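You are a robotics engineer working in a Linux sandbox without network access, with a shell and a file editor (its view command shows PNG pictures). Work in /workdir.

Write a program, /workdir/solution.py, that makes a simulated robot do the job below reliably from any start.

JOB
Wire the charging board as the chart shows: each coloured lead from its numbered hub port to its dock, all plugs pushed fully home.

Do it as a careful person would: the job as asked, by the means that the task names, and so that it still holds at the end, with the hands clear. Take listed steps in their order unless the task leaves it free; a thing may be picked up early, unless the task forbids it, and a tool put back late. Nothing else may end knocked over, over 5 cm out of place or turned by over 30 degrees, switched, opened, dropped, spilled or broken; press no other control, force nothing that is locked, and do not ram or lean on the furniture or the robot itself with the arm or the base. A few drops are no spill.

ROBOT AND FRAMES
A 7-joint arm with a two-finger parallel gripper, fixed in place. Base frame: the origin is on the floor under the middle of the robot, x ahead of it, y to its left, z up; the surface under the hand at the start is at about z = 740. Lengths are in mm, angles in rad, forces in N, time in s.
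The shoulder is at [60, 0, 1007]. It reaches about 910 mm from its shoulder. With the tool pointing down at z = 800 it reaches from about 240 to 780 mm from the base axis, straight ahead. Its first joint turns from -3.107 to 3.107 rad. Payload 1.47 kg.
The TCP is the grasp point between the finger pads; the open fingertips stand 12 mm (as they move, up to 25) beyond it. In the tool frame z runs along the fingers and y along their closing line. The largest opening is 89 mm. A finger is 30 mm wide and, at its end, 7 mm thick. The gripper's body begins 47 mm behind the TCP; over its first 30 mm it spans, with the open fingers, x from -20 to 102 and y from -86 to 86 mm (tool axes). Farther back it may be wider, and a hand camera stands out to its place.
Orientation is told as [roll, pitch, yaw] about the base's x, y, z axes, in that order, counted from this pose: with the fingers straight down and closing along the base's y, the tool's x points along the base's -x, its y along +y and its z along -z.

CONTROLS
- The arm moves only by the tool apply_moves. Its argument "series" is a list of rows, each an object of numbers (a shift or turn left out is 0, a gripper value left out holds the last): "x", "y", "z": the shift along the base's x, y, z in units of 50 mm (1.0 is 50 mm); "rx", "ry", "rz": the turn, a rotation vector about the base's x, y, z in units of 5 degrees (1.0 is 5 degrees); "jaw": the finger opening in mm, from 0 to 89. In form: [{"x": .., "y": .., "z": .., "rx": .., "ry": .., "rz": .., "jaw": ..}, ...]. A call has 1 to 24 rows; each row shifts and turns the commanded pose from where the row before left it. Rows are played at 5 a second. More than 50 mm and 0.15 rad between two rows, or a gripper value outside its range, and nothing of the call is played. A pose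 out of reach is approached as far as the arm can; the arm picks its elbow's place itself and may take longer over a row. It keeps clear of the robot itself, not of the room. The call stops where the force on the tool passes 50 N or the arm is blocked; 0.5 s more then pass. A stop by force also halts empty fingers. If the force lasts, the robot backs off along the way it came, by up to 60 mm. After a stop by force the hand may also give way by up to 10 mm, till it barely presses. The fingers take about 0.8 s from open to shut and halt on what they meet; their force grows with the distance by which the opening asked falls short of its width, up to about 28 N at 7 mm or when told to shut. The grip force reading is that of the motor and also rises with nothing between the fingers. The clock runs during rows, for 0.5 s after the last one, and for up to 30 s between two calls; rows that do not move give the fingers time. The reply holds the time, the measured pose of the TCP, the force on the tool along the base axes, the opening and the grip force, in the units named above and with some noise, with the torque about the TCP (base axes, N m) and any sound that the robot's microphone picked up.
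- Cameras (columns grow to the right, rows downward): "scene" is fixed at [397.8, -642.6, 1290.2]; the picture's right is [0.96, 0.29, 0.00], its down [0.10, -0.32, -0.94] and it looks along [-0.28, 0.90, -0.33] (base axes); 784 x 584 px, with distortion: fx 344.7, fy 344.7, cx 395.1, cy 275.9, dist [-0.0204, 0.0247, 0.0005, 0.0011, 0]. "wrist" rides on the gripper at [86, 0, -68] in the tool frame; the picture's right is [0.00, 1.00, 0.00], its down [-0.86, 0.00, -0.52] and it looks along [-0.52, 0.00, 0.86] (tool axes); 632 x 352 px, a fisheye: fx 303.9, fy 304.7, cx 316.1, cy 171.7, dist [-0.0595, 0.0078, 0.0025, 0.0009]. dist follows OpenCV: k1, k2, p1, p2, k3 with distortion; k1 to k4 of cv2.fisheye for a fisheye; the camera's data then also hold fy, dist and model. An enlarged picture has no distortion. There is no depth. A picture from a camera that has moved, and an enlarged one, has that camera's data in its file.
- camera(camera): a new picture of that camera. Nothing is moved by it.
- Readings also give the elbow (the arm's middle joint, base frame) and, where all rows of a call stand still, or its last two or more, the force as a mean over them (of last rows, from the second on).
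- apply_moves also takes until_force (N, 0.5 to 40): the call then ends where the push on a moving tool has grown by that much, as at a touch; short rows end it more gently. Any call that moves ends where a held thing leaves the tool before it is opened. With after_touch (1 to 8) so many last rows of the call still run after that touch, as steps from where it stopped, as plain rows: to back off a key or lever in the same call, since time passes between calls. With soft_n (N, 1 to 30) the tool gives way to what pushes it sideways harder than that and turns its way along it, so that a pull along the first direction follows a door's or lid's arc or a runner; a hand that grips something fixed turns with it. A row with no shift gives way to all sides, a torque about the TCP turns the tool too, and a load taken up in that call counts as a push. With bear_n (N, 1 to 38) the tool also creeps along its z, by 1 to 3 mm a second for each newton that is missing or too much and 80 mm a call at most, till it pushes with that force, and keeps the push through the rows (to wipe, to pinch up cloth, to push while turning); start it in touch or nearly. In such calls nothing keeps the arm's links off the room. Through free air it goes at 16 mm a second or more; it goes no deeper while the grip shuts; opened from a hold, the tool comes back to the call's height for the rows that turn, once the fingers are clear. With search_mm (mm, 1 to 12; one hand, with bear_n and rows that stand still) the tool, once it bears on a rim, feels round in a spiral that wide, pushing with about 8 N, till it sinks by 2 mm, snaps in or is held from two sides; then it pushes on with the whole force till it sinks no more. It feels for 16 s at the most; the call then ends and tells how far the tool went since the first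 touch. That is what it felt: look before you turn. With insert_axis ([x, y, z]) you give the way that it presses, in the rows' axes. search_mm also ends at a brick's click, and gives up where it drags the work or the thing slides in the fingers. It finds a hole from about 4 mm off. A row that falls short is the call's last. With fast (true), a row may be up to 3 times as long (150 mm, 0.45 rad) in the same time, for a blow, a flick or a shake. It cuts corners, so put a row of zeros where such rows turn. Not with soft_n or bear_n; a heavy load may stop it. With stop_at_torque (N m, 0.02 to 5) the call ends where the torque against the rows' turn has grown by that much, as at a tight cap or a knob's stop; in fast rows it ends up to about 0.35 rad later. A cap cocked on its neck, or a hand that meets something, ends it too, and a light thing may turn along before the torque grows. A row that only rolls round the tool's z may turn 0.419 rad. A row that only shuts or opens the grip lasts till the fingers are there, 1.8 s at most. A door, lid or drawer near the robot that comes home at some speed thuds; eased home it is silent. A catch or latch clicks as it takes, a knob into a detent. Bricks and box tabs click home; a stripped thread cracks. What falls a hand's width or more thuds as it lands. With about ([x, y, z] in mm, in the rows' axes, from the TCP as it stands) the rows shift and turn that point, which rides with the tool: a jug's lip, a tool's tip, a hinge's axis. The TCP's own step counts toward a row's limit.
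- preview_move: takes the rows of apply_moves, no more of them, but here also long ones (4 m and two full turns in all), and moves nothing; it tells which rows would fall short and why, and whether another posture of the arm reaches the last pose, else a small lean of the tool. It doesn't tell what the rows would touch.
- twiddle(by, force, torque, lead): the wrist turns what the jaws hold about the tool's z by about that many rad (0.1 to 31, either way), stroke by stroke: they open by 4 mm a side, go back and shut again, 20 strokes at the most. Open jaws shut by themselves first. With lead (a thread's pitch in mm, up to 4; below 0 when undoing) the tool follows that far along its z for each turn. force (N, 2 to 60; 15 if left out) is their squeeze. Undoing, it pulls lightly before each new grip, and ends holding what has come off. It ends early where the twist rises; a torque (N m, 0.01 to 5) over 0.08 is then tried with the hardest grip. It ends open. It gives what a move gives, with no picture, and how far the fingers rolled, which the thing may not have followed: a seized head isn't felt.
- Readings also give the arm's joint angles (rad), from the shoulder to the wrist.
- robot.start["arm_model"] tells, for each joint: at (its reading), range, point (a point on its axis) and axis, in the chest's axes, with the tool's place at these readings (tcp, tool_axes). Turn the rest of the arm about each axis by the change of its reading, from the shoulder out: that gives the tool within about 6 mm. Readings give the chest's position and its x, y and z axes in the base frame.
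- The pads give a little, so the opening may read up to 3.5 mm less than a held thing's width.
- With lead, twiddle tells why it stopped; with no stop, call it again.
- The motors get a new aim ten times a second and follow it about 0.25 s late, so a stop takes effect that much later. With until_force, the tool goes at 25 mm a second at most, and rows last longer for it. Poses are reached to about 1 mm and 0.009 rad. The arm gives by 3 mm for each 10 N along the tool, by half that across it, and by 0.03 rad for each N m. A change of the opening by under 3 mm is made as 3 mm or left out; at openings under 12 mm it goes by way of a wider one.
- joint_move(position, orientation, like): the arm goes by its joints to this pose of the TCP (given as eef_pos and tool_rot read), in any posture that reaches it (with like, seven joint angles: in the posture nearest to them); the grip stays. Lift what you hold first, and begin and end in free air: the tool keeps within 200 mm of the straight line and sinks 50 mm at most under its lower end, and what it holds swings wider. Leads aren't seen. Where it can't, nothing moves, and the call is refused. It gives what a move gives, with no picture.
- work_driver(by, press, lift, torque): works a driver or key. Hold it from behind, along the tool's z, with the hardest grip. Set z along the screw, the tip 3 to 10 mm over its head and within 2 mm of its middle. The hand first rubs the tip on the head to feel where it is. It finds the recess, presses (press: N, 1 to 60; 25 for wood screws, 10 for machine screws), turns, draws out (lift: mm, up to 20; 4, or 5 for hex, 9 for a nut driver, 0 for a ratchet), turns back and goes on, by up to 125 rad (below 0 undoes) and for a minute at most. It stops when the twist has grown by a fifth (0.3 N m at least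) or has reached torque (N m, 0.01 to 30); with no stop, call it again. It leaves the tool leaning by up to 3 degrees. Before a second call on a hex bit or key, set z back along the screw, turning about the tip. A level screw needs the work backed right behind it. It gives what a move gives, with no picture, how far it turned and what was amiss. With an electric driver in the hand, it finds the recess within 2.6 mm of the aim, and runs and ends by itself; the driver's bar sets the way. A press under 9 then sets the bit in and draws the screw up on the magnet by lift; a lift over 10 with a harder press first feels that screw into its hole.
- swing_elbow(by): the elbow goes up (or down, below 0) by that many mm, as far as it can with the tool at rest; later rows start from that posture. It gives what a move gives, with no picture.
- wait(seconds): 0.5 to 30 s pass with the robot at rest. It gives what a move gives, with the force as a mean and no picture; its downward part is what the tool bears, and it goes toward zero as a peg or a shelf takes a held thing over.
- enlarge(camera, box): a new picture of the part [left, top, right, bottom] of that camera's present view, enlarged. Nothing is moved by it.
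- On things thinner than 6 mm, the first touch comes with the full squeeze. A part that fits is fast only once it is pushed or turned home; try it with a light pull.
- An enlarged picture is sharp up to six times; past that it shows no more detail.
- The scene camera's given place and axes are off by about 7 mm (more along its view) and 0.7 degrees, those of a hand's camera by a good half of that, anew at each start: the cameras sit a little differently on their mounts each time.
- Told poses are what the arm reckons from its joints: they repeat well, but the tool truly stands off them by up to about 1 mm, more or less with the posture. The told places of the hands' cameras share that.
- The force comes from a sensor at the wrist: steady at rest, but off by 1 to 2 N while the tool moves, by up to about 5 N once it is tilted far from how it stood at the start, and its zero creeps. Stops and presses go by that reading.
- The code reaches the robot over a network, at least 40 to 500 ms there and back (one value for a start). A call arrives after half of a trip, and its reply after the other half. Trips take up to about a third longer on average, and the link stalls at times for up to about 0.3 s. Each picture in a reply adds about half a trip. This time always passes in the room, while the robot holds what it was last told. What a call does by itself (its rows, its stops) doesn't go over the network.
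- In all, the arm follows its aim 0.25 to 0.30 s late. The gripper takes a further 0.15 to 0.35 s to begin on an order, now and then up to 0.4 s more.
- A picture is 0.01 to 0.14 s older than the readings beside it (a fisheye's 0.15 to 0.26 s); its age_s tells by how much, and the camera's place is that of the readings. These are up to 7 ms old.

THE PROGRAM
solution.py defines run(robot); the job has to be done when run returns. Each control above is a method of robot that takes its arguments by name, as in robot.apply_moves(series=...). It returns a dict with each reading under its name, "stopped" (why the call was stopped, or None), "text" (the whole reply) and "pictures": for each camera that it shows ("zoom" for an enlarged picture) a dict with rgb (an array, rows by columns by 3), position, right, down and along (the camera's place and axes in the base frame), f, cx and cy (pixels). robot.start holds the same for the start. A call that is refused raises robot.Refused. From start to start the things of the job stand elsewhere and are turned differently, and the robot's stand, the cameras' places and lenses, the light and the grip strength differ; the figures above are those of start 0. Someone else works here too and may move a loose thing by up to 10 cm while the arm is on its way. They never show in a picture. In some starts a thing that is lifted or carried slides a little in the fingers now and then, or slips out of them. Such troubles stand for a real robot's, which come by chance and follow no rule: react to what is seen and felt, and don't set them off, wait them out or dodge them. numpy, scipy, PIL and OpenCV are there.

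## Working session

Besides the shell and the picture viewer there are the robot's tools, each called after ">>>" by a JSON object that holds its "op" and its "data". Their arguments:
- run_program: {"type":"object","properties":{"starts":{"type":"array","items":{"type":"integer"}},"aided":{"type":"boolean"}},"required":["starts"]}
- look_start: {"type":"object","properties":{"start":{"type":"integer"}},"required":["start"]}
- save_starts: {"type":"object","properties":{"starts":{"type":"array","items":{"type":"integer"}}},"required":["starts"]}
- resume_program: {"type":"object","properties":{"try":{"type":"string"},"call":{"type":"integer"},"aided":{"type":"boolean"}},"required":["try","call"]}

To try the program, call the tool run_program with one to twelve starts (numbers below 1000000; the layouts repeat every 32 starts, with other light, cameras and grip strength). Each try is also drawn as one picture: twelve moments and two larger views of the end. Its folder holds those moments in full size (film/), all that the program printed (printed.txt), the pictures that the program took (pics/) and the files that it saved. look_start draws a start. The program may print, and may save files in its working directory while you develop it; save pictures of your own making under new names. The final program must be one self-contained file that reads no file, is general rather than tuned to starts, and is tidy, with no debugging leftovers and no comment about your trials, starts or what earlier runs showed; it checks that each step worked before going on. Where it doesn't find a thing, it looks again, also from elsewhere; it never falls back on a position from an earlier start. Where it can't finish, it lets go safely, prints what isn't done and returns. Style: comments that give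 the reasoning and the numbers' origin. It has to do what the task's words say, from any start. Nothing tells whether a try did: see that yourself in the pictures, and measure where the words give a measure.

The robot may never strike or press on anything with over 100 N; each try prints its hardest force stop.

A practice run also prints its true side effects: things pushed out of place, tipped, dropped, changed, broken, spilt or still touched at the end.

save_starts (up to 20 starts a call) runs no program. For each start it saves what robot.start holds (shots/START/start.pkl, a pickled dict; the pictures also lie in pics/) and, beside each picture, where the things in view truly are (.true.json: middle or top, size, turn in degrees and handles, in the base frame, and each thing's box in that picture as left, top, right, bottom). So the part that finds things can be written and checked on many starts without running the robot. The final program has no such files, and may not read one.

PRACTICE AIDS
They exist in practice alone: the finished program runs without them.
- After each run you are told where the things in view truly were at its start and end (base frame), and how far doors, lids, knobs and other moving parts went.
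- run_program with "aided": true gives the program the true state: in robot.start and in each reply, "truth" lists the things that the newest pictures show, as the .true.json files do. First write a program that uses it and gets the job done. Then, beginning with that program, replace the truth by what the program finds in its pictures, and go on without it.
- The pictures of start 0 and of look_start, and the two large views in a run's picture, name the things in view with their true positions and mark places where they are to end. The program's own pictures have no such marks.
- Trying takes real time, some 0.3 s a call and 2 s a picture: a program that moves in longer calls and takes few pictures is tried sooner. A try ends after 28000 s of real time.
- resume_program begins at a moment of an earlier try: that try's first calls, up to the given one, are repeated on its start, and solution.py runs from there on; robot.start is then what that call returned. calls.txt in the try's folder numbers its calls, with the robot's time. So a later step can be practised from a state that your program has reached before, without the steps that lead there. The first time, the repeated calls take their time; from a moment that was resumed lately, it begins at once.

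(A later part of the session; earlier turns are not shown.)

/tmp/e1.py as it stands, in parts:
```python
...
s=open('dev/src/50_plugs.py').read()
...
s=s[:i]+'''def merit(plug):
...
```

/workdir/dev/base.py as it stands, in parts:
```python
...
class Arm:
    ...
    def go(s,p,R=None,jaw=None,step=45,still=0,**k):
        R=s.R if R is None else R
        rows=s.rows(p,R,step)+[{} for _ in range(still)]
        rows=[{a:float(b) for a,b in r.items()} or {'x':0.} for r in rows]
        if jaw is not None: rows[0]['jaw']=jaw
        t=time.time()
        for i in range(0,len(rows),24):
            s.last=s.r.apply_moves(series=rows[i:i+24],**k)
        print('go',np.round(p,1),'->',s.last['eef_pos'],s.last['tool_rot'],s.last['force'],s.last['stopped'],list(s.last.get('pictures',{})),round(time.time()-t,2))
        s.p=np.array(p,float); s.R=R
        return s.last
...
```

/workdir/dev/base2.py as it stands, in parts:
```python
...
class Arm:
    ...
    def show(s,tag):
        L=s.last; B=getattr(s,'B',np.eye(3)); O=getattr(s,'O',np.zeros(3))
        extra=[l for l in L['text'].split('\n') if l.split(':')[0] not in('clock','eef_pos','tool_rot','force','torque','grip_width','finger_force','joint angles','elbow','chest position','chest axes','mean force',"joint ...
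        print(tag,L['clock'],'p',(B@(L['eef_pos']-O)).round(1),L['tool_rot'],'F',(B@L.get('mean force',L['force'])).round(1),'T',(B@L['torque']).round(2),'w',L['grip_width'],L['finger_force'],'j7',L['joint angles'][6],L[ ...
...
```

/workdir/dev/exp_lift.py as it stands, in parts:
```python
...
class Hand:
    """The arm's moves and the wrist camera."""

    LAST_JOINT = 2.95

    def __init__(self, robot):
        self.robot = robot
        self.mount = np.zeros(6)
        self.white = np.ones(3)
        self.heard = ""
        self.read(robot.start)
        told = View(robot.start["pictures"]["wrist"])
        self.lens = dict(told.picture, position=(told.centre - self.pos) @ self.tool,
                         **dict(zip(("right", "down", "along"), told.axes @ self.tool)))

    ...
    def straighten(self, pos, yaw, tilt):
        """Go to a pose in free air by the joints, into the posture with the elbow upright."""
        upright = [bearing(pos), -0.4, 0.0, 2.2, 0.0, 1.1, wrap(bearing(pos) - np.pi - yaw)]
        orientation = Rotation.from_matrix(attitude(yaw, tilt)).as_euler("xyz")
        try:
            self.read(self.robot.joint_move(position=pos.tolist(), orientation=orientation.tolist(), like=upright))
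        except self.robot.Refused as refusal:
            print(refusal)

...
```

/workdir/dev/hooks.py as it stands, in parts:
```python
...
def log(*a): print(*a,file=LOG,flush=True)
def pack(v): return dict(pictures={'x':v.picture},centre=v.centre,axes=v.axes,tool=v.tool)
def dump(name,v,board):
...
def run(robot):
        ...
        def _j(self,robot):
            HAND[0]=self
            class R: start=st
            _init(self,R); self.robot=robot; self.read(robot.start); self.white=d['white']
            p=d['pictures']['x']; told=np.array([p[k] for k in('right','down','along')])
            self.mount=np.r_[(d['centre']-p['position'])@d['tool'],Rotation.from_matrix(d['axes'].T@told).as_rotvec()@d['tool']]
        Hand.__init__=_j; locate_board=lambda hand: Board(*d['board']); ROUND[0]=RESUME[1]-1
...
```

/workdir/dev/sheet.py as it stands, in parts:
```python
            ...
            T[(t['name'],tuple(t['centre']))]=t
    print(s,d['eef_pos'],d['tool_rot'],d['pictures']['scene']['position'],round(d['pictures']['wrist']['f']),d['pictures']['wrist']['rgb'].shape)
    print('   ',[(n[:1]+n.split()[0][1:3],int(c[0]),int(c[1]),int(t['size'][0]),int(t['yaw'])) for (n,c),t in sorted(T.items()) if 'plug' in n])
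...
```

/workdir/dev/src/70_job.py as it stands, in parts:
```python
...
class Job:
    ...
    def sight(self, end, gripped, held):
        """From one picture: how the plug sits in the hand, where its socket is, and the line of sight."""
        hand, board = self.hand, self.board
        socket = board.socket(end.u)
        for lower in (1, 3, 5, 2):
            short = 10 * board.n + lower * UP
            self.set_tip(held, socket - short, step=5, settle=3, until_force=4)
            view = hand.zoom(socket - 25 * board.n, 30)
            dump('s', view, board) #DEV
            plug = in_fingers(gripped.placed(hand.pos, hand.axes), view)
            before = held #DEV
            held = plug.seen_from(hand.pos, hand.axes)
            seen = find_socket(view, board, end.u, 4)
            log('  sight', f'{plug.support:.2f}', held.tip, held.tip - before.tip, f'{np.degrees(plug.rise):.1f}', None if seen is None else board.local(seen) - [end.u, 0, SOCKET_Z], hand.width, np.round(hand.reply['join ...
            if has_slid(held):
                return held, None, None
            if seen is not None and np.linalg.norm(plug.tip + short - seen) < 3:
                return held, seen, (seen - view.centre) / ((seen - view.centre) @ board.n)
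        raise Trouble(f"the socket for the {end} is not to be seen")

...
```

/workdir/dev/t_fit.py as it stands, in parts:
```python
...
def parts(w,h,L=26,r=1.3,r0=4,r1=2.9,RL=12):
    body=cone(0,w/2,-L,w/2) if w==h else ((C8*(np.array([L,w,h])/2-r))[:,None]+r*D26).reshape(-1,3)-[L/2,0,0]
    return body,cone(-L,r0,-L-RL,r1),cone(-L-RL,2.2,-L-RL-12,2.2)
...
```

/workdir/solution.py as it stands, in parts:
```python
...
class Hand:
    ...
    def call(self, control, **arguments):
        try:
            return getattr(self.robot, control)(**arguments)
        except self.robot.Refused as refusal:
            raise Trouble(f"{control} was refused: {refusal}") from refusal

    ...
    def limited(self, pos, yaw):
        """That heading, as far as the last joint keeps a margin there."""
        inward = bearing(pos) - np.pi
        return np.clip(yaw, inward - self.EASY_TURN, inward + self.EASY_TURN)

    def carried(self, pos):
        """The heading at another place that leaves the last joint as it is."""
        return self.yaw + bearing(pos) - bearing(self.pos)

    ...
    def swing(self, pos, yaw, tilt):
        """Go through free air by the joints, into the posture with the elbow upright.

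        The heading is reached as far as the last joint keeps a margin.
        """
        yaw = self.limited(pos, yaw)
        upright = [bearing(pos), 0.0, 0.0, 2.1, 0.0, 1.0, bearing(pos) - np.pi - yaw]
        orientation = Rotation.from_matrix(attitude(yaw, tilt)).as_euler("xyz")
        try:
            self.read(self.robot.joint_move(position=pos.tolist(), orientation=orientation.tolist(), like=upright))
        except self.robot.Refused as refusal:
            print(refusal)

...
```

```bash
cd /workdir; awk '/^--- 12 /,/^--- 13 /' runs/028_start66/log.txt | cut -c1-200; awk '/^--- 14 /,0' runs/028_start66/log.txt | cut -c1-200; echo; awk '/^--- 10 /,0' runs/028_start71/log.txt | cut -c1-200; echo; awk '/^--- 4 /,/^--- 5 /' runs/028_start77/log.txt | cut -c1-200; grep -h "SHORT\|SWING\|  stop" runs/028_*/log.txt | cut -c1-7 | sort | uniq -c; grep "SHORT" runs/028_*/log.txt | cut -c6-200 | head; python3 dev/sv.py 64:1-9 69:1-5 66:15
```

```text
--- 12 t=991 edge -278.0 next: orange; seated 0.92/-0.3/-0 0.94/-0.3/1 0.95/+0.1/1 0.87/-0.3/-1 0.76/+0.3/1 
    bA:8,-229,82(0.94) bB:6,-168,91(0.93) oB:-285,-184,97(0.94)
connect orange plug for the toothbrush
  hover barrel 0.93 [-284.5 -183.2  745.2] [ 0.8 -0.1 -0.4] [0.4 2.2]
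  touch 0.5 [ 0.2 -0.9  0.4]
  grip 11.6 27.7
  SWING [ 0.6 -1.2 -0.3] [1.5 0.4 0.  1.8 0.1 0.9 2.2] [ 1.6  0.4  0.   1.6 -0.2  1.1 -1.3] 4.5 the held thing left the tool; the commanded pose is now the measured one
TROUBLE the lead slipped out of the fingers
@ 1031.8
--- 13 t=1046 edge -278.0 next: orange; seated 0.95/-0.4/-1 0.85/-0.5/1 0.94/-0.1/0 0.80/-0.5/-1 0.83/+0.1/0 
--- 14 t=1142 edge -278.0 next: blue; seated 0.94/-0.7/-0 0.94/-1.0/1 0.94/-0.6/1 0.92/+0.2/-0 0.83/-0.5/-1 0.77/-0.1/0 
    bA:8,-229,82(0.94) bB:6,-168,91(0.94)
connect blue plug for port 1
  hover USB-A 0.96 [   8.2 -228.5  743.9] [ 0.3  0.5 -0.1] [-0.4 -0.4]
  touch 0.2 [ 0.2 -0.6  0.1]
  grip 17.3 28.4
  landing [-270. -200.  740.] room 78 chord 264
  sight 1.00 [ 29.9   0.9 -28.2] [-0.   0.9  0.5] 1.0 [ 0.  -0.  -0.2] 16.7 [ 1.3  0.4 -0.2  2.1  0.   0.5 -2.8]
  face [0.1 1.2 7.9] -2.7
  push [ 0.4 -1.1  0. ] -1.1/-0 -0.4/0 0.5/1 1.8/4 2.4/6 3.0/7 3.9/10 5.6/10 7.7/10* 8.7/12* 9.0/15* end [-0.3  9.1  0.3] [-0.6  1.9 -1.4]
@ 1267.7
doubted orange plug for the toothbrush
--- 15 t=1297 edge -277.0 next: blue; seated 0.91/+0.8/1 0.95/+0.6/-1 0.96/-0.5/1 0.95/+0.7/1 0.94/+0.9/1 0.81/+0.6/-0 0.82/+0.8/0 
    bB:-256,-215,180(0.95)
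connect blue plug for the face brush
  SWING [-0.5  0.1  0.2] [-0.1 -0.2  1.6  1.8  0.   1.1  0.8] [1.5 0.2 0.  1.7 0.1 1.4 0.8] 3.8 None
  hover USB-C 0.96 [-253.9 -215.6  744.1] [ 0.5 -2.2 -0.4] [-1.2 -0.7]
  touch 0.8 [-0.2 -0.   0.8]
  grip 12.7 27.7
  sight 1.00 [ 26.8   0.7 -28.3] [-0.1  0.7  0.6] 1.1 [-0.2  0.  -0.4] 13.2 [ 1.2  0.5  0.   1.9 -0.2  0.6 -2.5]
  face [ 0.2 -0.2  7.9] -2.6
  push [-0.2 -1.5  0.7] -1.5/-0 -0.9/1 -0.2/3 0.8/5 1.2/8 1.0/11 1.5/15 2.7/16 2.8/19 6.3/16* end [-0.   6.6 -0.3] [-0.5  1.5  1.1]
@ 1368.6
--- 16 t=1386 edge -278.0 next: None; seated 0.92/+0.3/0 0.87/-1.1/-1 0.95/+0.1/-1 0.95/-1.1/1 0.91/-0.1/1 0.94/+0.5/1 0.77/-0.3/-0 0.80/+0.1/-0 
    

--- 10 t=1001 edge -279.0 next: blue; seated 0.92/-0.8/0 0.95/-0.8/-0 0.95/-1.0/0 0.95/-0.6/1 0.94/-0.8/-0 0.83/-0.8/0 0.78/-1.0/1 
    bB:-248,-240,162(0.96)
connect blue plug for the face brush
  hover USB-C 0.96 [-247.8 -240.2  744. ] [-0.5 -0.4 -0.6] [-1.4 -0.6]
  touch 0.4 [ 0.  -0.3  0.4]
  grip 12.7 27.9
  sight 1.00 [ 27.2   0.1 -28.5] [0.4 0.1 0.6] 1.2 [-0.3 -0.  -0.9] 13.3 [ 1.2  0.5  0.   2.  -0.2  0.6 -2.5]
  face [-0.  -0.3  7.8] -2.5
  push [-0.8 -1.6 -0.1] -1.6/-0 -1.1/1 0.0/3 0.6/6 0.8/8 1.1/11 1.9/13 4.0/13 6.2/12* 6.2/17* end [-0.4  6.3 -0.1] [-1.8 -1.5 -1.9]
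@ 1069.8
doubted orange plug for the toothbrush
--- 11 t=1097 edge -278.0 next: None; seated 0.94/-0.4/-0 0.88/-0.9/-1 0.97/-0.2/-1 0.96/-0.9/1 0.94/-0.0/1 0.94/-0.9/0 0.83/-0.0/-0 0.78/-1.0/1 
    

--- 4 t=493 edge -277.0 next: blue; seated 0.94/+1.0/1 0.96/+1.1/-1 0.89/+0.8/-0 
    bB:-305,-181,113(0.93) gA:-31,-206,-76(0.88) gB:-45,-147,-76(0.90) rA:125,-83,111(0.87) rB:103,-27,111(0.93)
connect blue plug for the face brush
  hover USB-C 0.94 [-306.8 -181.8  744.3] [-1.8  0.6 -0.1] [-7.1 -1.3]
  touch 0.5 [-0.7  0.3  0.6]
  grip 12.9 27.6
  sight 1.00 [ 26.3   0.4 -27.9] [-0.7  0.4  2.9] 11.5 None 13.1 [ 1.1  0.4 -0.   2.2 -0.3  0.4 -2.6]
  sight 1.00 [ 26.    0.1 -27.4] [-0.4 -0.3  0.4] -0.7 [-0.4  0.  -0.2] 12.9 [ 1.   0.5  0.1  2.  -0.1  0.7 -2.7]
  face [1.  0.2 8.2] -3.1
  push [-0.2 -1.2 -0.2] -1.2/-0 -0.6/1 -0.2/3 0.4/6 0.3/8 0.8/13 0.8/15 end [-0.4  0.9 -0.3] [-0.8 -0.2  0.4]
  sight 1.00 [ 26.    0.4 -27.5] [ 0.1  0.4 -0. ] 0.3 [-0.7  0.   0. ] 12.9 [ 1.   0.4  0.1  2.  -0.1  0.7 -2.7]
  face [0.7 0.1 6.7] -3.1
  push [ 1.1 -1.2 -0.3] -1.2/-0 -0.8/1 0.5/5 0.8/5 1.1/9 2.2/12 2.4/15 3.5/16 6.5/12* 6.6/18* end [ 0.3  6.6 -0.5] [-0.9 -0.8 -0. ]
@ 606.4
--- 5 t=624 edge -277.0 next: red; seated 0.95/+1.4/-1 0.80/+1.0/-2 0.95/+1.3/-0 0.90/+1.2/1 
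     43   SWING
```

View /workdir/dev/v.jpg

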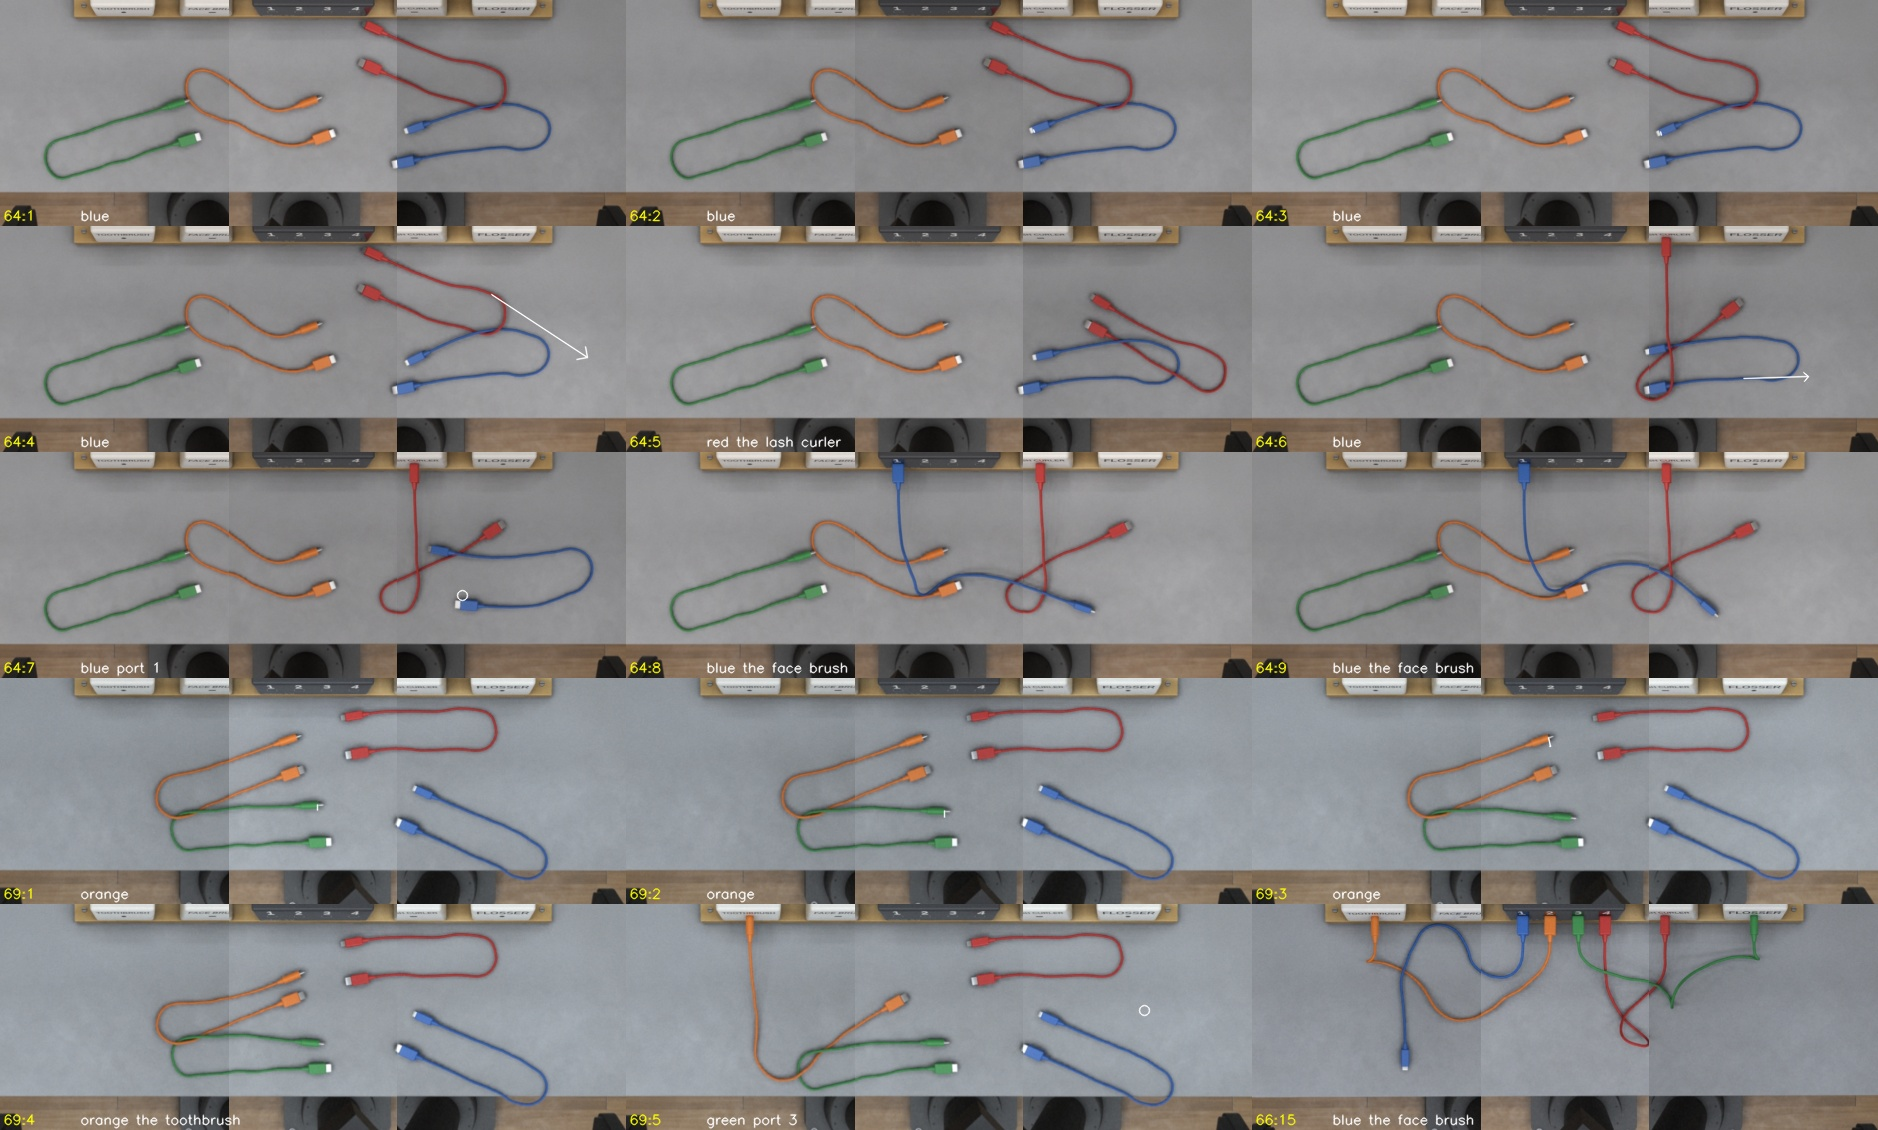

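```bash
cd /workdir; grep -l "press again" runs/*/log.txt | tr '\n' ' '; grep -h "^---" runs/02[348]_*/log.txt | grep -o "/[+-][0-9.]*/" | tr -d '/' | sort -g | awk '{a[NR]=$1} END{print NR,a[1],a[2],a[3],a[10],a[int(NR/2)],a[NR]}'
cat > dev/src/10_head.py <<'EOF'
"""Wire the charging board as its chart shows, with all plugs pushed fully home.

The wrist camera first finds the board and reads the chart. From then on the work goes in rounds: map the leads on
the table, choose one, and take one step with it (draw it into the clear, tip a plug flat, or plug an end in). Each
round begins with new pictures, so a lead that was moved or has slipped is simply found again, and the last round
is the check that all plugs are home.

Lengths are in mm, angles in rad, forces in N. The sizes of the board, the chart, the leads and the gripper are
measured ones; where things stand is always taken from the pictures. The weights in scores are chosen, not
measured: they only rank ways of going on.
"""
from itertools import combinations, permutations, product

import cv2
import numpy as np
from scipy.optimize import least_squares
from scipy.spatial.transform import Rotation

UP = np.array([0.0, 0.0, 1.0])

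# From the robot's description. The table's height is felt again at each grasp.
TABLE = 740.0
SHOULDER = np.array([60.0, 0.0, 1007.0])
TOOL_DOWN = np.diag([-1.0, 1.0, -1.0])  # the tool's axes when tool_rot reads zero
FINGERTIP = 25.2  # how far the nearly shut fingers reach beyond the TCP
WIDE_OPEN = 89

# The board is a plank with the hub and four docks in a row. All sockets lie at one height in one upright plane;
# their places are counted to the right from the hub's middle.
PLANK_TOP = TABLE + 14
SOCKET_Z = TABLE + 40
BOX_TOP = TABLE + 66
PORTS = {1: -60.0, 2: -20.0, 3: 20.0, 4: 60.0}
DOCKS = {"toothbrush": -300.0, "face brush": -170.0, "lash curler": 170.0, "flosser": 300.0}
ROUND_SOCKETS = (DOCKS["toothbrush"], DOCKS["flosser"])  # the other two docks have a USB-C slot

COLOURS = {"red": 1, "orange": 2, "green": 3, "blue": 4}  # their numbers in maps; 0 is no lead


class Trouble(Exception):
    """A step did not work; the text says what was seen or felt."""


def heading(yaw):
    return np.array([np.cos(yaw), np.sin(yaw), 0.0])


def bearing(point):
    """The heading from the shoulder to a point."""
    return np.arctan2(point[1] - SHOULDER[1], point[0] - SHOULDER[0])


def radius(points):
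    """The level distance from the shoulder."""
    return np.linalg.norm((points - SHOULDER)[..., :2], axis=-1)


def distance(points, point):
    return np.linalg.norm(points - point, axis=-1)


def wrap(angle):
    return (angle + np.pi) % (2 * np.pi) - np.pi


def attitude(yaw, rise=0.0, roll=0.0):
    """Axes (ahead, left, up) of a thing that heads along yaw with its nose raised by rise."""
    return Rotation.from_euler("ZXY", [yaw, roll, -rise]).as_matrix()


def at_height(point, z):
    return np.array([point[0], point[1], z], float)


def span(low, high, step):
    """Even steps with both ends included."""
    return np.arange(low, high + step / 2, step)


def grid(origin, first, firsts, second, seconds):
    """Points of a plane: columns step along the first direction, rows along the second."""
    return origin + firsts[None, :, None] * first + seconds[:, None, None] * second
EOF
cat > dev/src/20_view.py <<'EOF'


# ---------------------------------------------------------------------------------------------------- pictures


class View:
    """A picture with its camera's geometry, and for each pixel its lead colour and how strong that is."""

    def __init__(self, picture, tool=np.eye(3), mount=np.zeros(6), white=np.ones(3)):
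        self.picture = picture
        self.rgb = picture["rgb"]
        balanced = cv2.GaussianBlur(self.rgb / white, (0, 0), 0.7)  # the slight blur takes out the grain
        self.colours, self.chroma = lead_colours(balanced), np.ptp(balanced, axis=-1)
        self.tool = tool
        self.remount(mount)

    def remount(self, mount):
        """Correct the told camera by a shift and a turn, both in tool axes."""
        told = np.array([self.picture[k] for k in ("right", "down", "along")])
        self.centre = self.picture["position"] + self.tool @ mount[:3]
        self.axes = Rotation.from_rotvec(self.tool @ mount[3:]).apply(told)

    def project(self, points):
        """The pixels of points. The scene camera serves for a rough look only, so its distortion is left out."""
        p = self.picture
        x, y, z = np.moveaxis((np.asarray(points) - self.centre) @ self.axes.T, -1, 0)
        r = np.hypot(x, y) + 1e-9
        angle = np.minimum(np.arctan2(r, z), 1.4)  # what lies behind the camera falls outside the picture
        if p.get("model") == "fisheye":
            spread = angle * np.polyval(np.r_[p["dist"][::-1], 1], angle ** 2)
        else:
            spread = np.tan(angle)
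        return np.stack([p["cx"] + p["f"] * spread * x / r,
                         p["cy"] + p.get("fy", p["f"]) * spread * y / r], -1)

    def sample(self, points, image=None, how=cv2.INTER_LINEAR):
        """The picture (or a map of its size) at a grid of points; 0 where it ends."""
        uv = self.project(points).astype(np.float32)
        return cv2.remap(self.rgb if image is None else image, uv[..., 0], uv[..., 1], how)

    def scale(self, point):
        """Millimetres per pixel at a point."""
        return distance(point, self.centre) / self.picture["f"]


def hsv(rgb):
    """Hue in degrees, saturation and value from 0 to 1."""
    return cv2.split(cv2.cvtColor(rgb.astype(np.float32) / 255, cv2.COLOR_RGB2HSV))


def white_of(rgb):
    """The camera's colour cast, taken from the grey table."""
    _, saturation, value = hsv(rgb)
    grey = np.median(rgb[(saturation < 0.25) & (value > 0.3) & (value < 0.9)], axis=0)
    return grey / grey.mean()


def lead_colours(rgb):
    """For each pixel the number of the lead whose colour it has, or 0.

    The bands lie round the sheaths' own hues. The least saturations leave out the pastel things on the docks,
    and orange's upper hue grows with the saturation to leave out the plank, which is yellower and paler.
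    """
    hue, saturation, value = hsv(rgb)
    hue = (hue + 60) % 360 - 60
    tests = {"red": (abs(hue) < 11) & (saturation > 0.38),
             "orange": (hue >= 11) & (hue < 19 + 13 * saturation) & (saturation > 0.42),
             "green": (abs(hue - 120) < 22) & (saturation > 0.28),
             "blue": (abs(hue - 219) < 14) & (saturation > 0.34)}
    return sum(COLOURS[name] * (test & (value > 0.12)) for name, test in tests.items()).astype(np.uint8)
EOF
cat > dev/src/30_hand.py <<'EOF'


# ---------------------------------------------------------------------------------------------------- the arm


class Hand:
    """The arm's moves and the wrist camera.

    The hand's axes are ahead (away from its camera), left and up (from the fingertips to the wrist), so a gripped
    plug points ahead and the camera sees both it and its socket between the fingers. The heading, yaw, is not
    wrapped: with the elbow upright the last joint stands at bearing - pi - yaw, so it tells which way round to turn.
    """

    # The last joint ends at 3.05 either way. Beyond EASY_TURN the arm begins to swing its elbow out instead.
    LAST_JOINT = 2.95
    EASY_TURN = 2.75

    def __init__(self, robot):
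        self.robot = robot
        self.mount = np.zeros(6)  # how the wrist camera sits otherwise than told
        self.white = np.ones(3)
        self.heard = ""
        self.shut = False
        self.read(robot.start)
        told = View(robot.start["pictures"]["wrist"])
        self.lens = dict(told.picture, position=(told.centre - self.pos) @ self.tool,
                         **dict(zip(("right", "down", "along"), told.axes @ self.tool)))

    def call(self, control, **arguments):
        try:
            return getattr(self.robot, control)(**arguments)
        except self.robot.Refused as refusal:
            raise Trouble(f"{control} was refused: {refusal}") from refusal

    def read(self, reply):
        self.reply = reply
        self.pos = np.array(reply["eef_pos"], float)
        self.axes = Rotation.from_euler("xyz", reply["tool_rot"]).as_matrix()
        self.tool = self.axes @ TOOL_DOWN
        yaw, self.roll, pitch = Rotation.from_matrix(self.axes).as_euler("ZXY")
        self.tilt = -pitch
        expected = bearing(self.pos) - np.pi - reply["joint angles"][6]
        self.yaw = expected + wrap(yaw - expected)
        self.force = np.array(reply.get("mean force", reply["force"]), float)
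        self.width = reply["grip_width"]
        self.heard += " ".join(line for line in reply["text"].splitlines() if line.startswith("heard"))

    def play(self, steps, jaw=None, settle=0, **options):
        """Play rows of (shift, turn), then so many that stand still; True if nothing stopped them."""
        units = np.repeat([50.0, np.radians(5)], 3)
        steps = list(steps) + [np.zeros(6)] * settle
        rows = [dict(zip(("x", "y", "z", "rx", "ry", "rz"), map(float, s / units))) for s in steps]
        if jaw is not None:
            rows[0]["jaw"], self.shut = float(jaw), jaw == 0
        self.read(self.call("apply_moves", series=rows, **options))
        return not self.reply["stopped"]

    def shift(self, by, rows=1, **options):
        return self.play([np.r_[np.asarray(by) / rows, 0, 0, 0]] * rows, **options)

    def set_jaw(self, opening, rows=4):
        self.play([], jaw=opening, settle=rows)

    def nearest(self, yaw):
        """That heading, counted the short way round from the present one."""
        return self.yaw + wrap(yaw - self.yaw)

    def unwound(self, pos, yaw, slack=0.0):
        """That heading, counted the nearest way round on which the last joint overruns by slack at most."""
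        def overrun(option):
            return max(abs(bearing(pos) - np.pi - option) - self.LAST_JOINT, slack)

        options = self.nearest(yaw) + 2 * np.pi * np.array([0, -1, 1])
        return min(options, key=lambda option: (overrun(option), abs(option - self.yaw)))

    def limited(self, pos, yaw):
        """That heading, as far as the last joint keeps a margin there."""
        inward = bearing(pos) - np.pi
        return np.clip(yaw, inward - self.EASY_TURN, inward + self.EASY_TURN)

    def carried(self, pos):
        """The heading at another place that leaves the last joint as it is."""
        return self.yaw + bearing(pos) - bearing(self.pos)

    def move(self, pos, yaw=None, tilt=None, roll=0.0, step=40.0, settle=1, **options):
        """Go straight to a pose, within the limits of 0.15 rad a row and 24 rows a call; True if it was reached."""
        pos = np.asarray(pos, float)
        goal = np.array([self.yaw if yaw is None else yaw, self.tilt if tilt is None else tilt, roll])
        for _ in range(6):
            now = np.array([self.yaw, self.tilt, self.roll])
            count = int(np.ceil(max(distance(pos, self.pos) / step, distance(goal, now) / 0.14, 1)))
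            last = count + settle <= 24
            turns = [attitude(*(now + (goal - now) * k / count)) for k in range(min(count, 24 if last else 20) + 1)]
            steps = [np.r_[(pos - self.pos) / count, Rotation.from_matrix(b @ a.T).as_rotvec()]
                     for a, b in zip(turns, turns[1:])]
            if not self.play(steps, settle=settle if last else 1, **options):
                return False
            if last:
                break
        return distance(pos, self.pos) < 6 and abs(goal[0] - self.yaw) < 0.05

    def swing(self, pos, yaw, tilt):
        """Go through free air by the joints, into the posture with the elbow upright.

        The heading is reached as far as the last joint keeps a margin. A refusal does no harm: nothing has
        moved, and the straight move that follows is checked.
        """
        yaw = self.limited(pos, yaw)
        upright = [bearing(pos), 0.0, 0.0, 2.1, 0.0, 1.0, bearing(pos) - np.pi - yaw]
        orientation = Rotation.from_matrix(attitude(yaw, tilt)).as_euler("xyz")
        try:
            self.read(self.call("joint_move", position=pos.tolist(), orientation=orientation.tolist(), like=upright))
        except Trouble as trouble:
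            print(trouble)

    def look(self):
        return View(self.call("camera", camera="wrist")["pictures"]["wrist"], self.tool, self.mount)

    def zoom(self, point, reach):
        """An enlarged picture of what lies within reach of a point."""
        lens = dict(self.lens, position=self.pos + self.tool @ self.lens["position"],
                    **{k: self.tool @ self.lens[k] for k in ("right", "down", "along")})
        view = View(lens, self.tool, self.mount)
        # A box of 100 pixels is the sixfold enlargement, past which there is no more detail.
        half = np.clip(lens["f"] * np.arctan(reach / distance(point, view.centre)), 50, 200)
        size = np.array(view.rgb.shape[1::-1])
        middle = np.clip(view.project(point), 20, size - 20)
        half = np.minimum(half, np.minimum(middle, size - middle))
        reply = self.call("enlarge", camera="wrist", box=np.r_[middle - half, middle + half].tolist())
        return View(reply["pictures"]["zoom"], self.tool, self.mount, self.white)
EOF
cat > dev/src/40_board.py <<'EOF'


# ---------------------------------------------------------------------------------------------------- the board


class Board:
    """The board's frame: u to the right along it and n into its faces, from the middle of the hub's face."""

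    def __init__(self, x, y, yaw):
        self.yaw = yaw
        self.origin = np.array([x, y, 0.0])
        self.u, self.n = heading(yaw - np.pi / 2), heading(yaw)

    def point(self, u, n, z):
        return self.origin + u * self.u + n * self.n + z * UP

    def local(self, points):
        return (np.asarray(points) - self.origin) @ np.array([self.u, self.n, UP]).T

    def socket(self, u):
        return self.point(u, 0, SOCKET_Z)


def spot_board(views):
    """A score from 0 to 1 and the board's rough pose: a plan of its parts is tried at all places and turns."""
    # Each layer: height, patches (middle and half width in u, from and to in n), surface, share of the score.
    layers = [(BOX_TOP, [(u, 40, 4, 36) for u in DOCKS.values()], "white", 0.3),  # the docks' tops
              (BOX_TOP, [(0, 78, 4, 70)], "black", 0.3),  # the hub's top
              (PLANK_TOP - 5, [(u, 12, 0, 8) for u in (-360, -235, -105, 105, 235, 360)], "wood", 0.2),
              (SOCKET_Z, [(u, 40, -2, 2) for u in DOCKS.values()], "white", 0.1),  # the docks' faces
              (TABLE, [(0, 370, -45, -10)], "grey", 0.1)]  # the table in front
    step = 5.0
    xs = span(-900, 1000, step)  # all that the arm can reach
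    maps = []
    for z, _, surface, _ in layers:
        points = grid(z * UP, heading(0), xs, heading(np.pi / 2), xs)
        votes = [(v.sample(points, surface_map(v.rgb, surface)), v.sample(points).max(-1) > 0) for v in views]
        maps.append(sum(v for v, _ in votes) / np.maximum(sum(seen for _, seen in votes), 1).astype(np.float32))
    best = (-1.0, None)
    offsets = span(-400, 400, step)
    around = grid(np.zeros(3), heading(0), offsets, heading(np.pi / 2), offsets)
    for yaw in np.radians(np.arange(0, 360, 2)):
        u, n, _ = np.moveaxis(Board(0, 0, yaw).local(around), -1, 0)
        score = 0
        for seen, (_, patches, _, weight) in zip(maps, layers):
            kernel = sum((abs(u - middle) <= half) & (n >= near) & (n <= far) for middle, half, near, far in patches)
            score = score + weight * cv2.filter2D(seen, -1, kernel / kernel.sum(), borderType=cv2.BORDER_CONSTANT)
        score[points @ heading(yaw) < 300] = 0  # the sockets face the robot, with room before them
        row, column = np.unravel_index(score.argmax(), score.shape)
        if score[row, column] > best[0]:
            best = (score[row, column], Board(xs[column], xs[row], yaw))
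    return best


def surface_map(rgb, surface):
    """How much each pixel looks like that surface. Brightness is taken relative to the table's grey."""
    hue, saturation, value = hsv(rgb)
    plain = (saturation < 0.25) & (value > 0.25)
    value = value / np.median(value[plain])
    return {"white": np.clip((value - 0.95) / 0.25, 0, 1) * (saturation < 0.3),
            "black": (value < 0.6) & (value > 0.05) & (saturation < 0.35),
            "wood": (abs(hue - 35) < 12) & (saturation > 0.35),
            "grey": plain & (abs(value - 0.9) < 0.3)}[surface].astype(np.float32)


def find_socket(view, board, u, reach):
    """Where on the face the socket expected at u appears, within reach, or None."""
    step = 0.125
    half = 8.5 if u in PORTS.values() else 5.25 if u in ROUND_SOCKETS else 6.5
    a, b = np.meshgrid(span(-half, half, step), span(-5, 5, step))
    if u in PORTS.values():  # a thin bright rim of 14.2 x 6.5 on black, which matches less closely than a hole
        pattern, least = np.exp(-np.maximum(abs(a) - 7.1, abs(b) - 3.25) ** 2 / 0.4), 0.55
    elif u in ROUND_SOCKETS:  # a dark hole, 7.2 across, on white
        pattern, least = np.clip(2 * (np.hypot(a, b) - 3.6), -1, 1), 0.8
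    else:  # a dark slot of 10 x 4.2 on white
        pattern, least = np.clip(2 * np.maximum(abs(a) - 5.0, abs(b) - 2.1), -1, 1), 0.8
    face = grid(board.socket(u), board.u, span(-half - reach, half + reach, step),
                UP, span(-5 - reach, 5 + reach, step))
    grey = cv2.cvtColor(view.sample(face), cv2.COLOR_RGB2GRAY).astype(np.float32)
    match = cv2.matchTemplate(grey, pattern.astype(np.float32), cv2.TM_CCOEFF_NORMED)
    _, score, _, (column, row) = cv2.minMaxLoc(match)
    return face[row + a.shape[0] // 2, column + a.shape[1] // 2] if score >= least else None


def fit_board(sightings, board):
    """The board's pose, the wrist camera's mounting error and the misfit of each sighting."""
    start = np.r_[board.origin[:2], board.yaw, np.zeros(6)]
    doubt = [30, 30, 0.1, 4, 4, 4, 0.007, 0.007, 0.007]  # the mount's is that of the robot's description

    def misfit(x):
        guess, out = Board(*x[:3]), []
        for view, u, pixel in sightings:
            view.remount(x[3:])
            socket = guess.socket(u)
            out.extend((view.project(socket) - pixel) * view.scale(socket))
        return np.r_[out, 0.2 * ((x - start) / doubt)]  # a sighting is good to about 0.2 mm

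    fit = least_squares(misfit, start, loss="soft_l1", f_scale=0.3,
                        x_scale=[1, 1, 0.003, 1, 1, 1, 0.003, 0.003, 0.003])
    return Board(*fit.x[:3]), fit.x[3:], np.hypot(*fit.fun[:-9].reshape(-1, 2).T)
EOF
cat > dev/src/45_locate.py <<'EOF'


def locate_board(hand):
    """Find the board from above, where the first pictures suggest it or else to either side, then from close by."""
    height = TABLE + 350  # the tallest thing on the board, the toothbrush, ends 284 above the table
    score, board = spot_board([View(picture) for picture in hand.robot.start["pictures"].values()])
    hand.move(at_height(hand.pos, max(hand.pos[2], height)), jaw=WIDE_OPEN)
    ahead = bearing(board.origin if score > 0.55 else hand.pos)
    for turn in (0.0, 0.6, -0.6, 1.2, -1.2):
        lookout = at_height(SHOULDER + 330 * heading(ahead + turn), height)
        hand.move(lookout, hand.unwound(lookout, ahead + turn - 0.25), 0.15)
        view = hand.look()
        score, board = spot_board([view])
        if score > 0.65:
            hand.white = white_of(view.rgb)
            try:
                return sight_sockets(hand, board)
            except Trouble as trouble:
                print(trouble)
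                hand.move(at_height(hand.pos - 60 * board.n, height), tilt=0.15)
    raise Trouble("the charging board was not found")


def sight_sockets(hand, board):
    """Fit the board and the wrist camera's mount to close views of all sockets.

    The views differ in turn, tilt and distance, for only so can an error of the mount be told from one of the board.
    """
    tour = [(0.0, -0.35, 0.5, 100, 90), (-170.0, 0.0, 0.3, 100, 110), (-300.0, 0.3, 0.5, 90, 90),
            (0.0, -0.7, 0.15, 80, 110), (170.0, -0.7, 0.5, 90, 90), (300.0, -0.85, 0.3, 100, 110),
            (0.0, 0.8, 0.3, 130, 110)]
    sightings, misfit = [], []
    hand.move(board.point(0, -180, TABLE + 200), hand.unwound(board.origin, board.yaw - 0.35, 0.1), 0.3)
    for u, turn, tilt, back, height in tour:
        place = at_height(board.socket(u) - back * heading(board.yaw + turn), TABLE + height)
        yaw = hand.unwound(place, board.yaw + turn, 0.3)
        if abs(yaw - hand.yaw) > np.pi:  # the camera sweeps round: do that away from the board
            hand.move(board.point(u, -180, TABLE + 130), yaw, tilt)
        hand.move(place, yaw, tilt, settle=2)
        sockets, reach = ([u], 35) if u in DOCKS.values() else (PORTS.values(), 75)
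        view = hand.zoom(board.socket(u), reach)
        for socket in sockets:
            seen = find_socket(view, board, socket, 16)  # under half the way to the next port
            if seen is not None:
                sightings.append((view, socket, view.project(seen)))
        if sightings:
            board, hand.mount, misfit = fit_board(sightings, board)
    good = [sighting for sighting, miss in zip(sightings, misfit) if miss < 0.7]
    if len(good) < 7 or len({view for view, _, _ in good}) < 4:  # too few to check nine unknowns
        raise Trouble(f"only {len(good)} sightings of sockets agree")
    board, hand.mount, _ = fit_board(good, board)
    return board
EOF
cat > dev/src/47_chart.py <<'EOF'


# ---------------------------------------------------------------------------------------------------- the chart


def read_chart(hand, board):
    """The wiring that the chart behind the board shows, as rows of (port, colour, dock).

    The lookouts are high, to see over the things on the docks; the tilt keeps the fingers out of the view.
    """
    tilt = 0.42
    hand.move(board.point(0, -170, TABLE + 330))
    hand.swing(hand.pos, hand.yaw, tilt)
    for u, n in ((0, -50), (130, -40), (-130, -40), (60, 0), (-60, 0), (220, -40), (-220, -40)):
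        lookout = board.point(u, n, TABLE + 430)
        hand.move(lookout, hand.limited(lookout, hand.nearest(board.yaw + u / 400)), tilt, settle=4)
        try:
            log('chart from', board.local(hand.pos), np.round(hand.reply['joint angles'], 1)) #DEV
            symbols = chart_symbols(hand.zoom(board.point(0, 250, TABLE + 110), 450), board)
            middle = np.mean(list(symbols.values()), axis=(0, 1)) + 40 * board.u  # names are wider than numbers
            view = hand.zoom(middle, 260)
            return chart_rows(view, chart_symbols(view, board))
        except Trouble as trouble:
            print(trouble)
    raise Trouble("the chart could not be read")


def chart_symbols(view, board):
    """For each colour, top row first, the two plugs drawn at the ends of its line: its two strongest patches.

    They are sought on a plane that leans back behind the board. The chart need not lie in it, as only the
    symbols' places in the picture count.
    """
    downward = -attitude(board.yaw, 1.0)[:, 0]
    plane = grid(board.point(0, 250, TABLE + 130), board.u, span(-450, 450, 2), downward, span(-250, 320, 2))
    symbols = {}
    for colour, number in COLOURS.items():
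        strength = view.sample(plane, (view.chroma * (view.colours == number)).astype(np.float32))
        strength = cv2.GaussianBlur(strength, (0, 0), 4)  # half a symbol's height: lines and letters fade
        peaks = []
        for _ in range(2):
            peaks.append(cv2.minMaxLoc(strength)[3])
            cv2.circle(strength, peaks[-1], 50, 0, -1)  # the other symbol is over 100 mm off
        symbols[colour] = np.array([plane[row, column] for column, row in sorted(peaks)])
    return dict(sorted(symbols.items(), key=lambda item: -item[1][0, 2]))


def chart_rows(view, symbols):
    """Straighten the chart by its symbols, and read the number before each line and the name after it.

    The straightened chart has about a pixel to the millimetre. Its rows are 60 high, with the symbols at 90 and
    250; a number is then about 23 x 32 and stands at 42, and a name is about 133 wide and begins at 274.
    """
    seen = view.project(np.concatenate(list(symbols.values())))
    drawn = np.array([(x, 30 + 60 * row) for row in range(4) for x in (90, 250)], float)
    warp, _ = cv2.findHomography(seen, drawn)
    if warp is None or abs(cv2.perspectiveTransform(seen[None], warp)[0] - drawn).max() > 3:
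        raise Trouble("the chart's four lines are not all to be seen")
    rows = np.split(cv2.warpPerspective(view.rgb.mean(axis=-1, dtype=np.float32), warp, (420, 240)), 4)
    ports = read_column([row[8:52, 18:66] for row in rows], PORTS, (20, 23, 26), (30, 33))
    docks = read_column([255 - row[10:50, 266:] for row in rows], DOCKS, range(124, 144, 2), (13, 15, 17, 20))
    return list(zip(ports, symbols, docks))


def read_column(cells, texts, widths, heights):
    """The order in which the texts stand in the cells, in light letters of one of these sizes.

    Each text stands once, so one hidden cell follows from the others. A correlation under 0.5 tells nothing.
    """
    fonts = (cv2.FONT_HERSHEY_SIMPLEX, cv2.FONT_HERSHEY_COMPLEX)
    patterns = {text: [lettering(str(text), *style) for style in product(fonts, widths, heights)] for text in texts}

    def likeness(cell, text):
        return max(cv2.matchTemplate(cell, pattern, cv2.TM_CCOEFF_NORMED).max() for pattern in patterns[text])

    scores = [{text: max(likeness(cell, text), 0.5) for text in texts} for cell in cells]
    totals = {order: sum(score[text] for score, text in zip(scores, order)) for order in permutations(texts)}
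    second, best = sorted(totals, key=totals.get)[-2:]
    log('  column', best, f'{totals[best] - totals[second]:.2f}', [round(float(s[t]), 2) for s, t in zip(scores, best)]) #DEV
    if totals[best] - totals[second] < 0.1:
        raise Trouble("the chart's lettering is not clear")
    return best


def lettering(text, font, width, height):
    """The text in bold capitals, light on dark, filling a picture of that size."""
    words, space = [], 20  # OpenCV's own space is wider than a printed one
    for word in text.upper().split():
        sheet = cv2.putText(np.zeros((100, 600), np.uint8), word, (30, 70), font, 2, 255, 7)
        x, y, w, h = cv2.boundingRect(sheet)
        words.append(cv2.resize(sheet[y:y + h, x - space:x + w], (space + w, 50)))
    line = cv2.resize(np.hstack(words)[:, space:], (width, height), interpolation=cv2.INTER_AREA)
    return cv2.GaussianBlur(line.astype(np.float32), (0, 0), 1)
EOF
cat > dev/src/50_plugs.py <<'EOF'


# ---------------------------------------------------------------------------------------------------- the plugs


BODY = 28.0  # the length of a plug's body, behind its metal tip
RELIEF = 10.0  # the length of the tapering sleeve behind that
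CABLE = 4.0  # the cable's thickness
CABLE_LENGTH = 420.0  # from plug to plug
GRIP = 21.0  # the pads' middle behind a plug's front: they are 30 wide, so they stay 6 short of the socket's face
PIVOT = 17.0  # the middle of what the pads then cover of the body, about which a plug pitches between them

# How far a plug may be from a guess: along and about its own axes (ahead, left, up).
ON_TABLE = np.array([6.0, 6.0, 1.0, 0.1, 0.07, 0.3])
IN_HAND = np.array([3.0, 3.0, 2.0, 0.005, 0.15, 0.005])  # flat pads let it slide and pitch, but not turn otherwise
IN_SOCKET = np.array([3.0, 3.0, 0.3, 0.02, 0.02, 0.15])


def cone(front, front_radius, rear, rear_radius):
    angles = np.linspace(0, 2 * np.pi, 16, endpoint=False)
    return np.array([[x, r * np.cos(a), r * np.sin(a)]
                     for x, r in ((front, front_radius), (rear, rear_radius)) for a in angles])


class Kind:
    """The shape of a plug: its coloured body and sleeve, each as a convex set of points, and its tip's length."""

    def __init__(self, width, height, tip):
        self.width, self.tip = width, tip
        if width == height:
            body = cone(0, width / 2, -BODY, width / 2)
        else:  # a box with edges rounded by 1.9
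            corners = np.array(list(product((-1, 1), repeat=3))) * (np.array([BODY, width, height]) / 2 - 1.9)
            rounding = np.array([d for d in product((-1, 0, 1), repeat=3) if any(d)])
            rounding = 1.9 * rounding / np.linalg.norm(rounding, axis=1, keepdims=True)
            body = (corners[:, None] + rounding).reshape(-1, 3) - [BODY / 2, 0, 0]
        self.parts = [body, cone(-BODY, 4.2, -BODY - RELIEF, 2.7)]

    def resting(self, roll):
        """The height of its axis when it lies on the table, rolled that far."""
        return np.max(self.parts[0] @ attitude(0, 0, roll)[2])


USB_A = Kind(width=17.0, height=10.0, tip=9.0)
USB_C = Kind(width=13.0, height=10.0, tip=6.0)
BARREL = Kind(width=11.5, height=11.5, tip=10.0)
USB_A.name, USB_C.name, BARREL.name = "USB-A", "USB-C", "barrel" #DEV


class Plug:
    """A plug's pose: the middle of its body's front face and its axes (ahead, left, up).

    support is the part of its outline that a picture bears out, from 0 to 1.
    """

    def __init__(self, colour, kind, front, axes, support=0.0):
        self.colour, self.kind, self.front, self.axes, self.support = colour, kind, front, axes, support
        self.yaw = np.arctan2(axes[1, 0], axes[0, 0])
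        self.rise = np.arcsin(axes[2, 0])
        self.roll = np.arctan2(axes[2, 1], axes[2, 2])
        self.on_side = abs(np.sin(self.roll)) > 0.5
        self.middle = self.along(-BODY / 2)
        self.tip = self.along(kind.tip)

    def along(self, x):
        return self.front + x * self.axes[:, 0]

    def placed(self, pos, axes):
        """This pose, given in a frame at pos with those axes, in the outer frame."""
        return Plug(self.colour, self.kind, pos + axes @ self.front, axes @ self.axes, self.support)

    def seen_from(self, pos, axes):
        """This pose in a frame at pos with those axes."""
        return self.placed(-pos @ axes, axes.T)

    def silhouette(self, view):
        mask = np.zeros(view.colours.shape, np.uint8)
        for part in self.kind.parts:
            corners = np.clip(view.project(self.front + part @ self.axes.T), -2000, 2000)
            cv2.fillConvexPoly(mask, cv2.convexHull(np.round(corners * 8).astype(np.int32)), 1, shift=3)
        return mask

    def fitted(self, view, spread, gripped=False):
        """The pose, within about spread of this one, at which the plug's outline lies on the edges of its colour."""
        unseen = Plug(self.colour, self.kind, self.front, self.axes)
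        scale = view.scale(self.middle)
        own = view.colours == COLOURS[self.colour]
        chromas = view.chroma[own & (self.silhouette(view) > 0)]
        if len(chromas) < 20:
            return unseen
        # At half the plug's chroma a blurred edge is where it belongs, and faint reflections drop out.
        # Where another lead covers the plug, the edge is that lead's.
        edge = rim(own & (view.chroma > 0.5 * np.median(chromas))) & ~grown((view.colours > 0) & ~own, 2)

        def pose(x):
            axes = self.axes @ Rotation.from_rotvec(x[3:] * spread[3:]).as_matrix()
            return self.middle + self.axes @ (x[:3] * spread[:3]) + axes[:, 0] * BODY / 2, axes

        def outside(x, pixels):
            front, axes = pose(x)
            outlines = [view.project(front + part @ axes.T) for part in self.kind.parts]
            return scale * (0.5 + np.min([hull_distance(pixels, outline) for outline in outlines], axis=0))

        def misfit(x, pixels, soft):
            return np.r_[soft * np.arctan(outside(x, pixels) / soft) * 30 / np.sqrt(len(pixels)), x]

        def usable(x, mask):
            """The mask's pixels; of a gripped plug only those clear of its sides, which the pads hide."""
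            pixels = np.argwhere(mask)[:, ::-1]
            if not gripped:
                return pixels
            front, axes = pose(x)
            half = self.kind.width / 2 - 1.2
            between = np.array(list(product((12, -BODY - RELIEF), (-half, half), (0,))))
            return pixels[hull_distance(pixels, view.project(front + between @ axes.T)) < 0]

        x = np.zeros(6)
        for gate, soft in ((6.0, 1.5), (3.0, 0.6), (1.0, 0.15)):  # coarse to fine, so that the cable's edges drop out
            pixels = usable(x, edge)
            near = pixels[abs(outside(x, pixels)) < gate]
            if len(near) < 20:
                return unseen
            near = near[::len(near) // 300 + 1]
            x = least_squares(misfit, x, args=(near, max(soft, scale / 2)), max_nfev=12).x
        plug = Plug(self.colour, self.kind, *pose(x))
        columns, rows = usable(x, rim(plug.silhouette(view) > 0)).T
        away = cv2.distanceTransform((~edge).astype(np.uint8), cv2.DIST_L2, 3)
        plug.support = np.sum(away[rows, columns] < max(0.4 / scale, 1.2)) / max(len(rows), 1)
        return plug


def grown(mask, pixels):
    return cv2.dilate(mask.astype(np.uint8), np.ones((2 * pixels + 1,) * 2, np.uint8)) > 0


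def rim(mask):
    return mask & grown(~mask, 1)


def hull_distance(pixels, points):
    """How far each pixel lies outside the convex hull of the points (below 0: inside)."""
    corners = points[cv2.convexHull(points.astype(np.float32), returnPoints=False)[:, 0]]
    sides = np.roll(corners, -1, axis=0) - corners
    normals = sides[:, ::-1] * [1, -1] / (np.hypot(*sides.T)[:, None] + 1e-9)
    return (pixels @ normals.T - (corners * normals).sum(1)).max(1)


def merit(plug):
    """A fit's support, less a toll for unlikely poses: on its side, aslant, or sunk into the table."""
    sine, cosine = abs(np.sin(plug.roll)), abs(np.cos(plug.roll))
    sunk = TABLE + plug.kind.resting(plug.roll) - plug.middle[2]
    return plug.support - 0.06 * sine - 0.15 * sine * cosine - 0.2 * abs(plug.rise) - 0.03 * max(sunk - 1, 0)


def lying(colour, kind, front, yaw, view):
    """The pose in which such a plug best fits the picture near that place.

    A twisted cable may hold a flat plug on its side or aslant; behind a round one it arches up and dips its nose.
    """
    fits = []
    for rise, roll in np.radians([(0, 0), (-16, 0)] if kind is BARREL else [(0, 0), (0, 90), (0, 45), (0, -45)]):
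        guess = Plug(colour, kind, at_height(front, TABLE + kind.resting(roll)), attitude(yaw, rise, roll))
        fits.append(guess.fitted(view, ON_TABLE))
        if merit(fits[-1]) > 0.9:
            break
    return max(fits, key=merit)


def in_fingers(plug, view):
    """The pose of a plug that was gripped in this pose, and may since have slid or pitched between the pads."""
    def score(fit):
        return fit.support - 0.03 * distance(fit.along(-PIVOT), plug.along(-PIVOT))

    fits = []
    for slide, pitch in product((0, 5, -5, 10, -10), (0, -0.22, 0.22)):
        axes = plug.axes @ attitude(0, pitch)
        guess = Plug(plug.colour, plug.kind, plug.along(slide - PIVOT) + PIVOT * axes[:, 0], axes)
        fits.append(guess.fitted(view, IN_HAND, gripped=True))
        if score(fits[-1]) > 0.92:
            break
    return max(fits, key=score)


class End:
    """One end of a lead, and the socket that it belongs in."""

    def __init__(self, lead, kind, u, name):
        self.lead, self.colour, self.kind, self.u, self.name = lead, lead.colour, kind, u, name
        self.home = False
        self.other = None

    def __str__(self):
        return f"{self.colour} plug for {self.name}"

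    def seated(self, board):
        """The plug's pose when it is fully home."""
        return Plug(self.colour, self.kind, board.socket(self.u), attitude(board.yaw))

    def anchor(self, board):
        """The point of the table under the seated plug's rear, from which its cable then reaches."""
        return board.point(self.u, -40, TABLE)


class Lead:
    """A lead's two ends, hub end first, and how the work on it has gone."""

    def __init__(self, port, colour, dock):
        self.colour = colour
        self.ends = (End(self, USB_A, PORTS[port], f"port {port}"),
                     End(self, BARREL if DOCKS[dock] in ROUND_SOCKETS else USB_C, DOCKS[dock], f"the {dock}"))
        self.ends[0].other, self.ends[1].other = self.ends[::-1]
        self.steps = self.troubles = self.peels = 0
        self.tipped = []  # the rolls that have been tried on its plugs
EOF
```

```text
runs/021_start11/log.txt runs/021_start14/log.txt runs/021_start21/log.txt 1655 -1.3 -1.3 -1.2 -1.0 +0.7 +2.8
```

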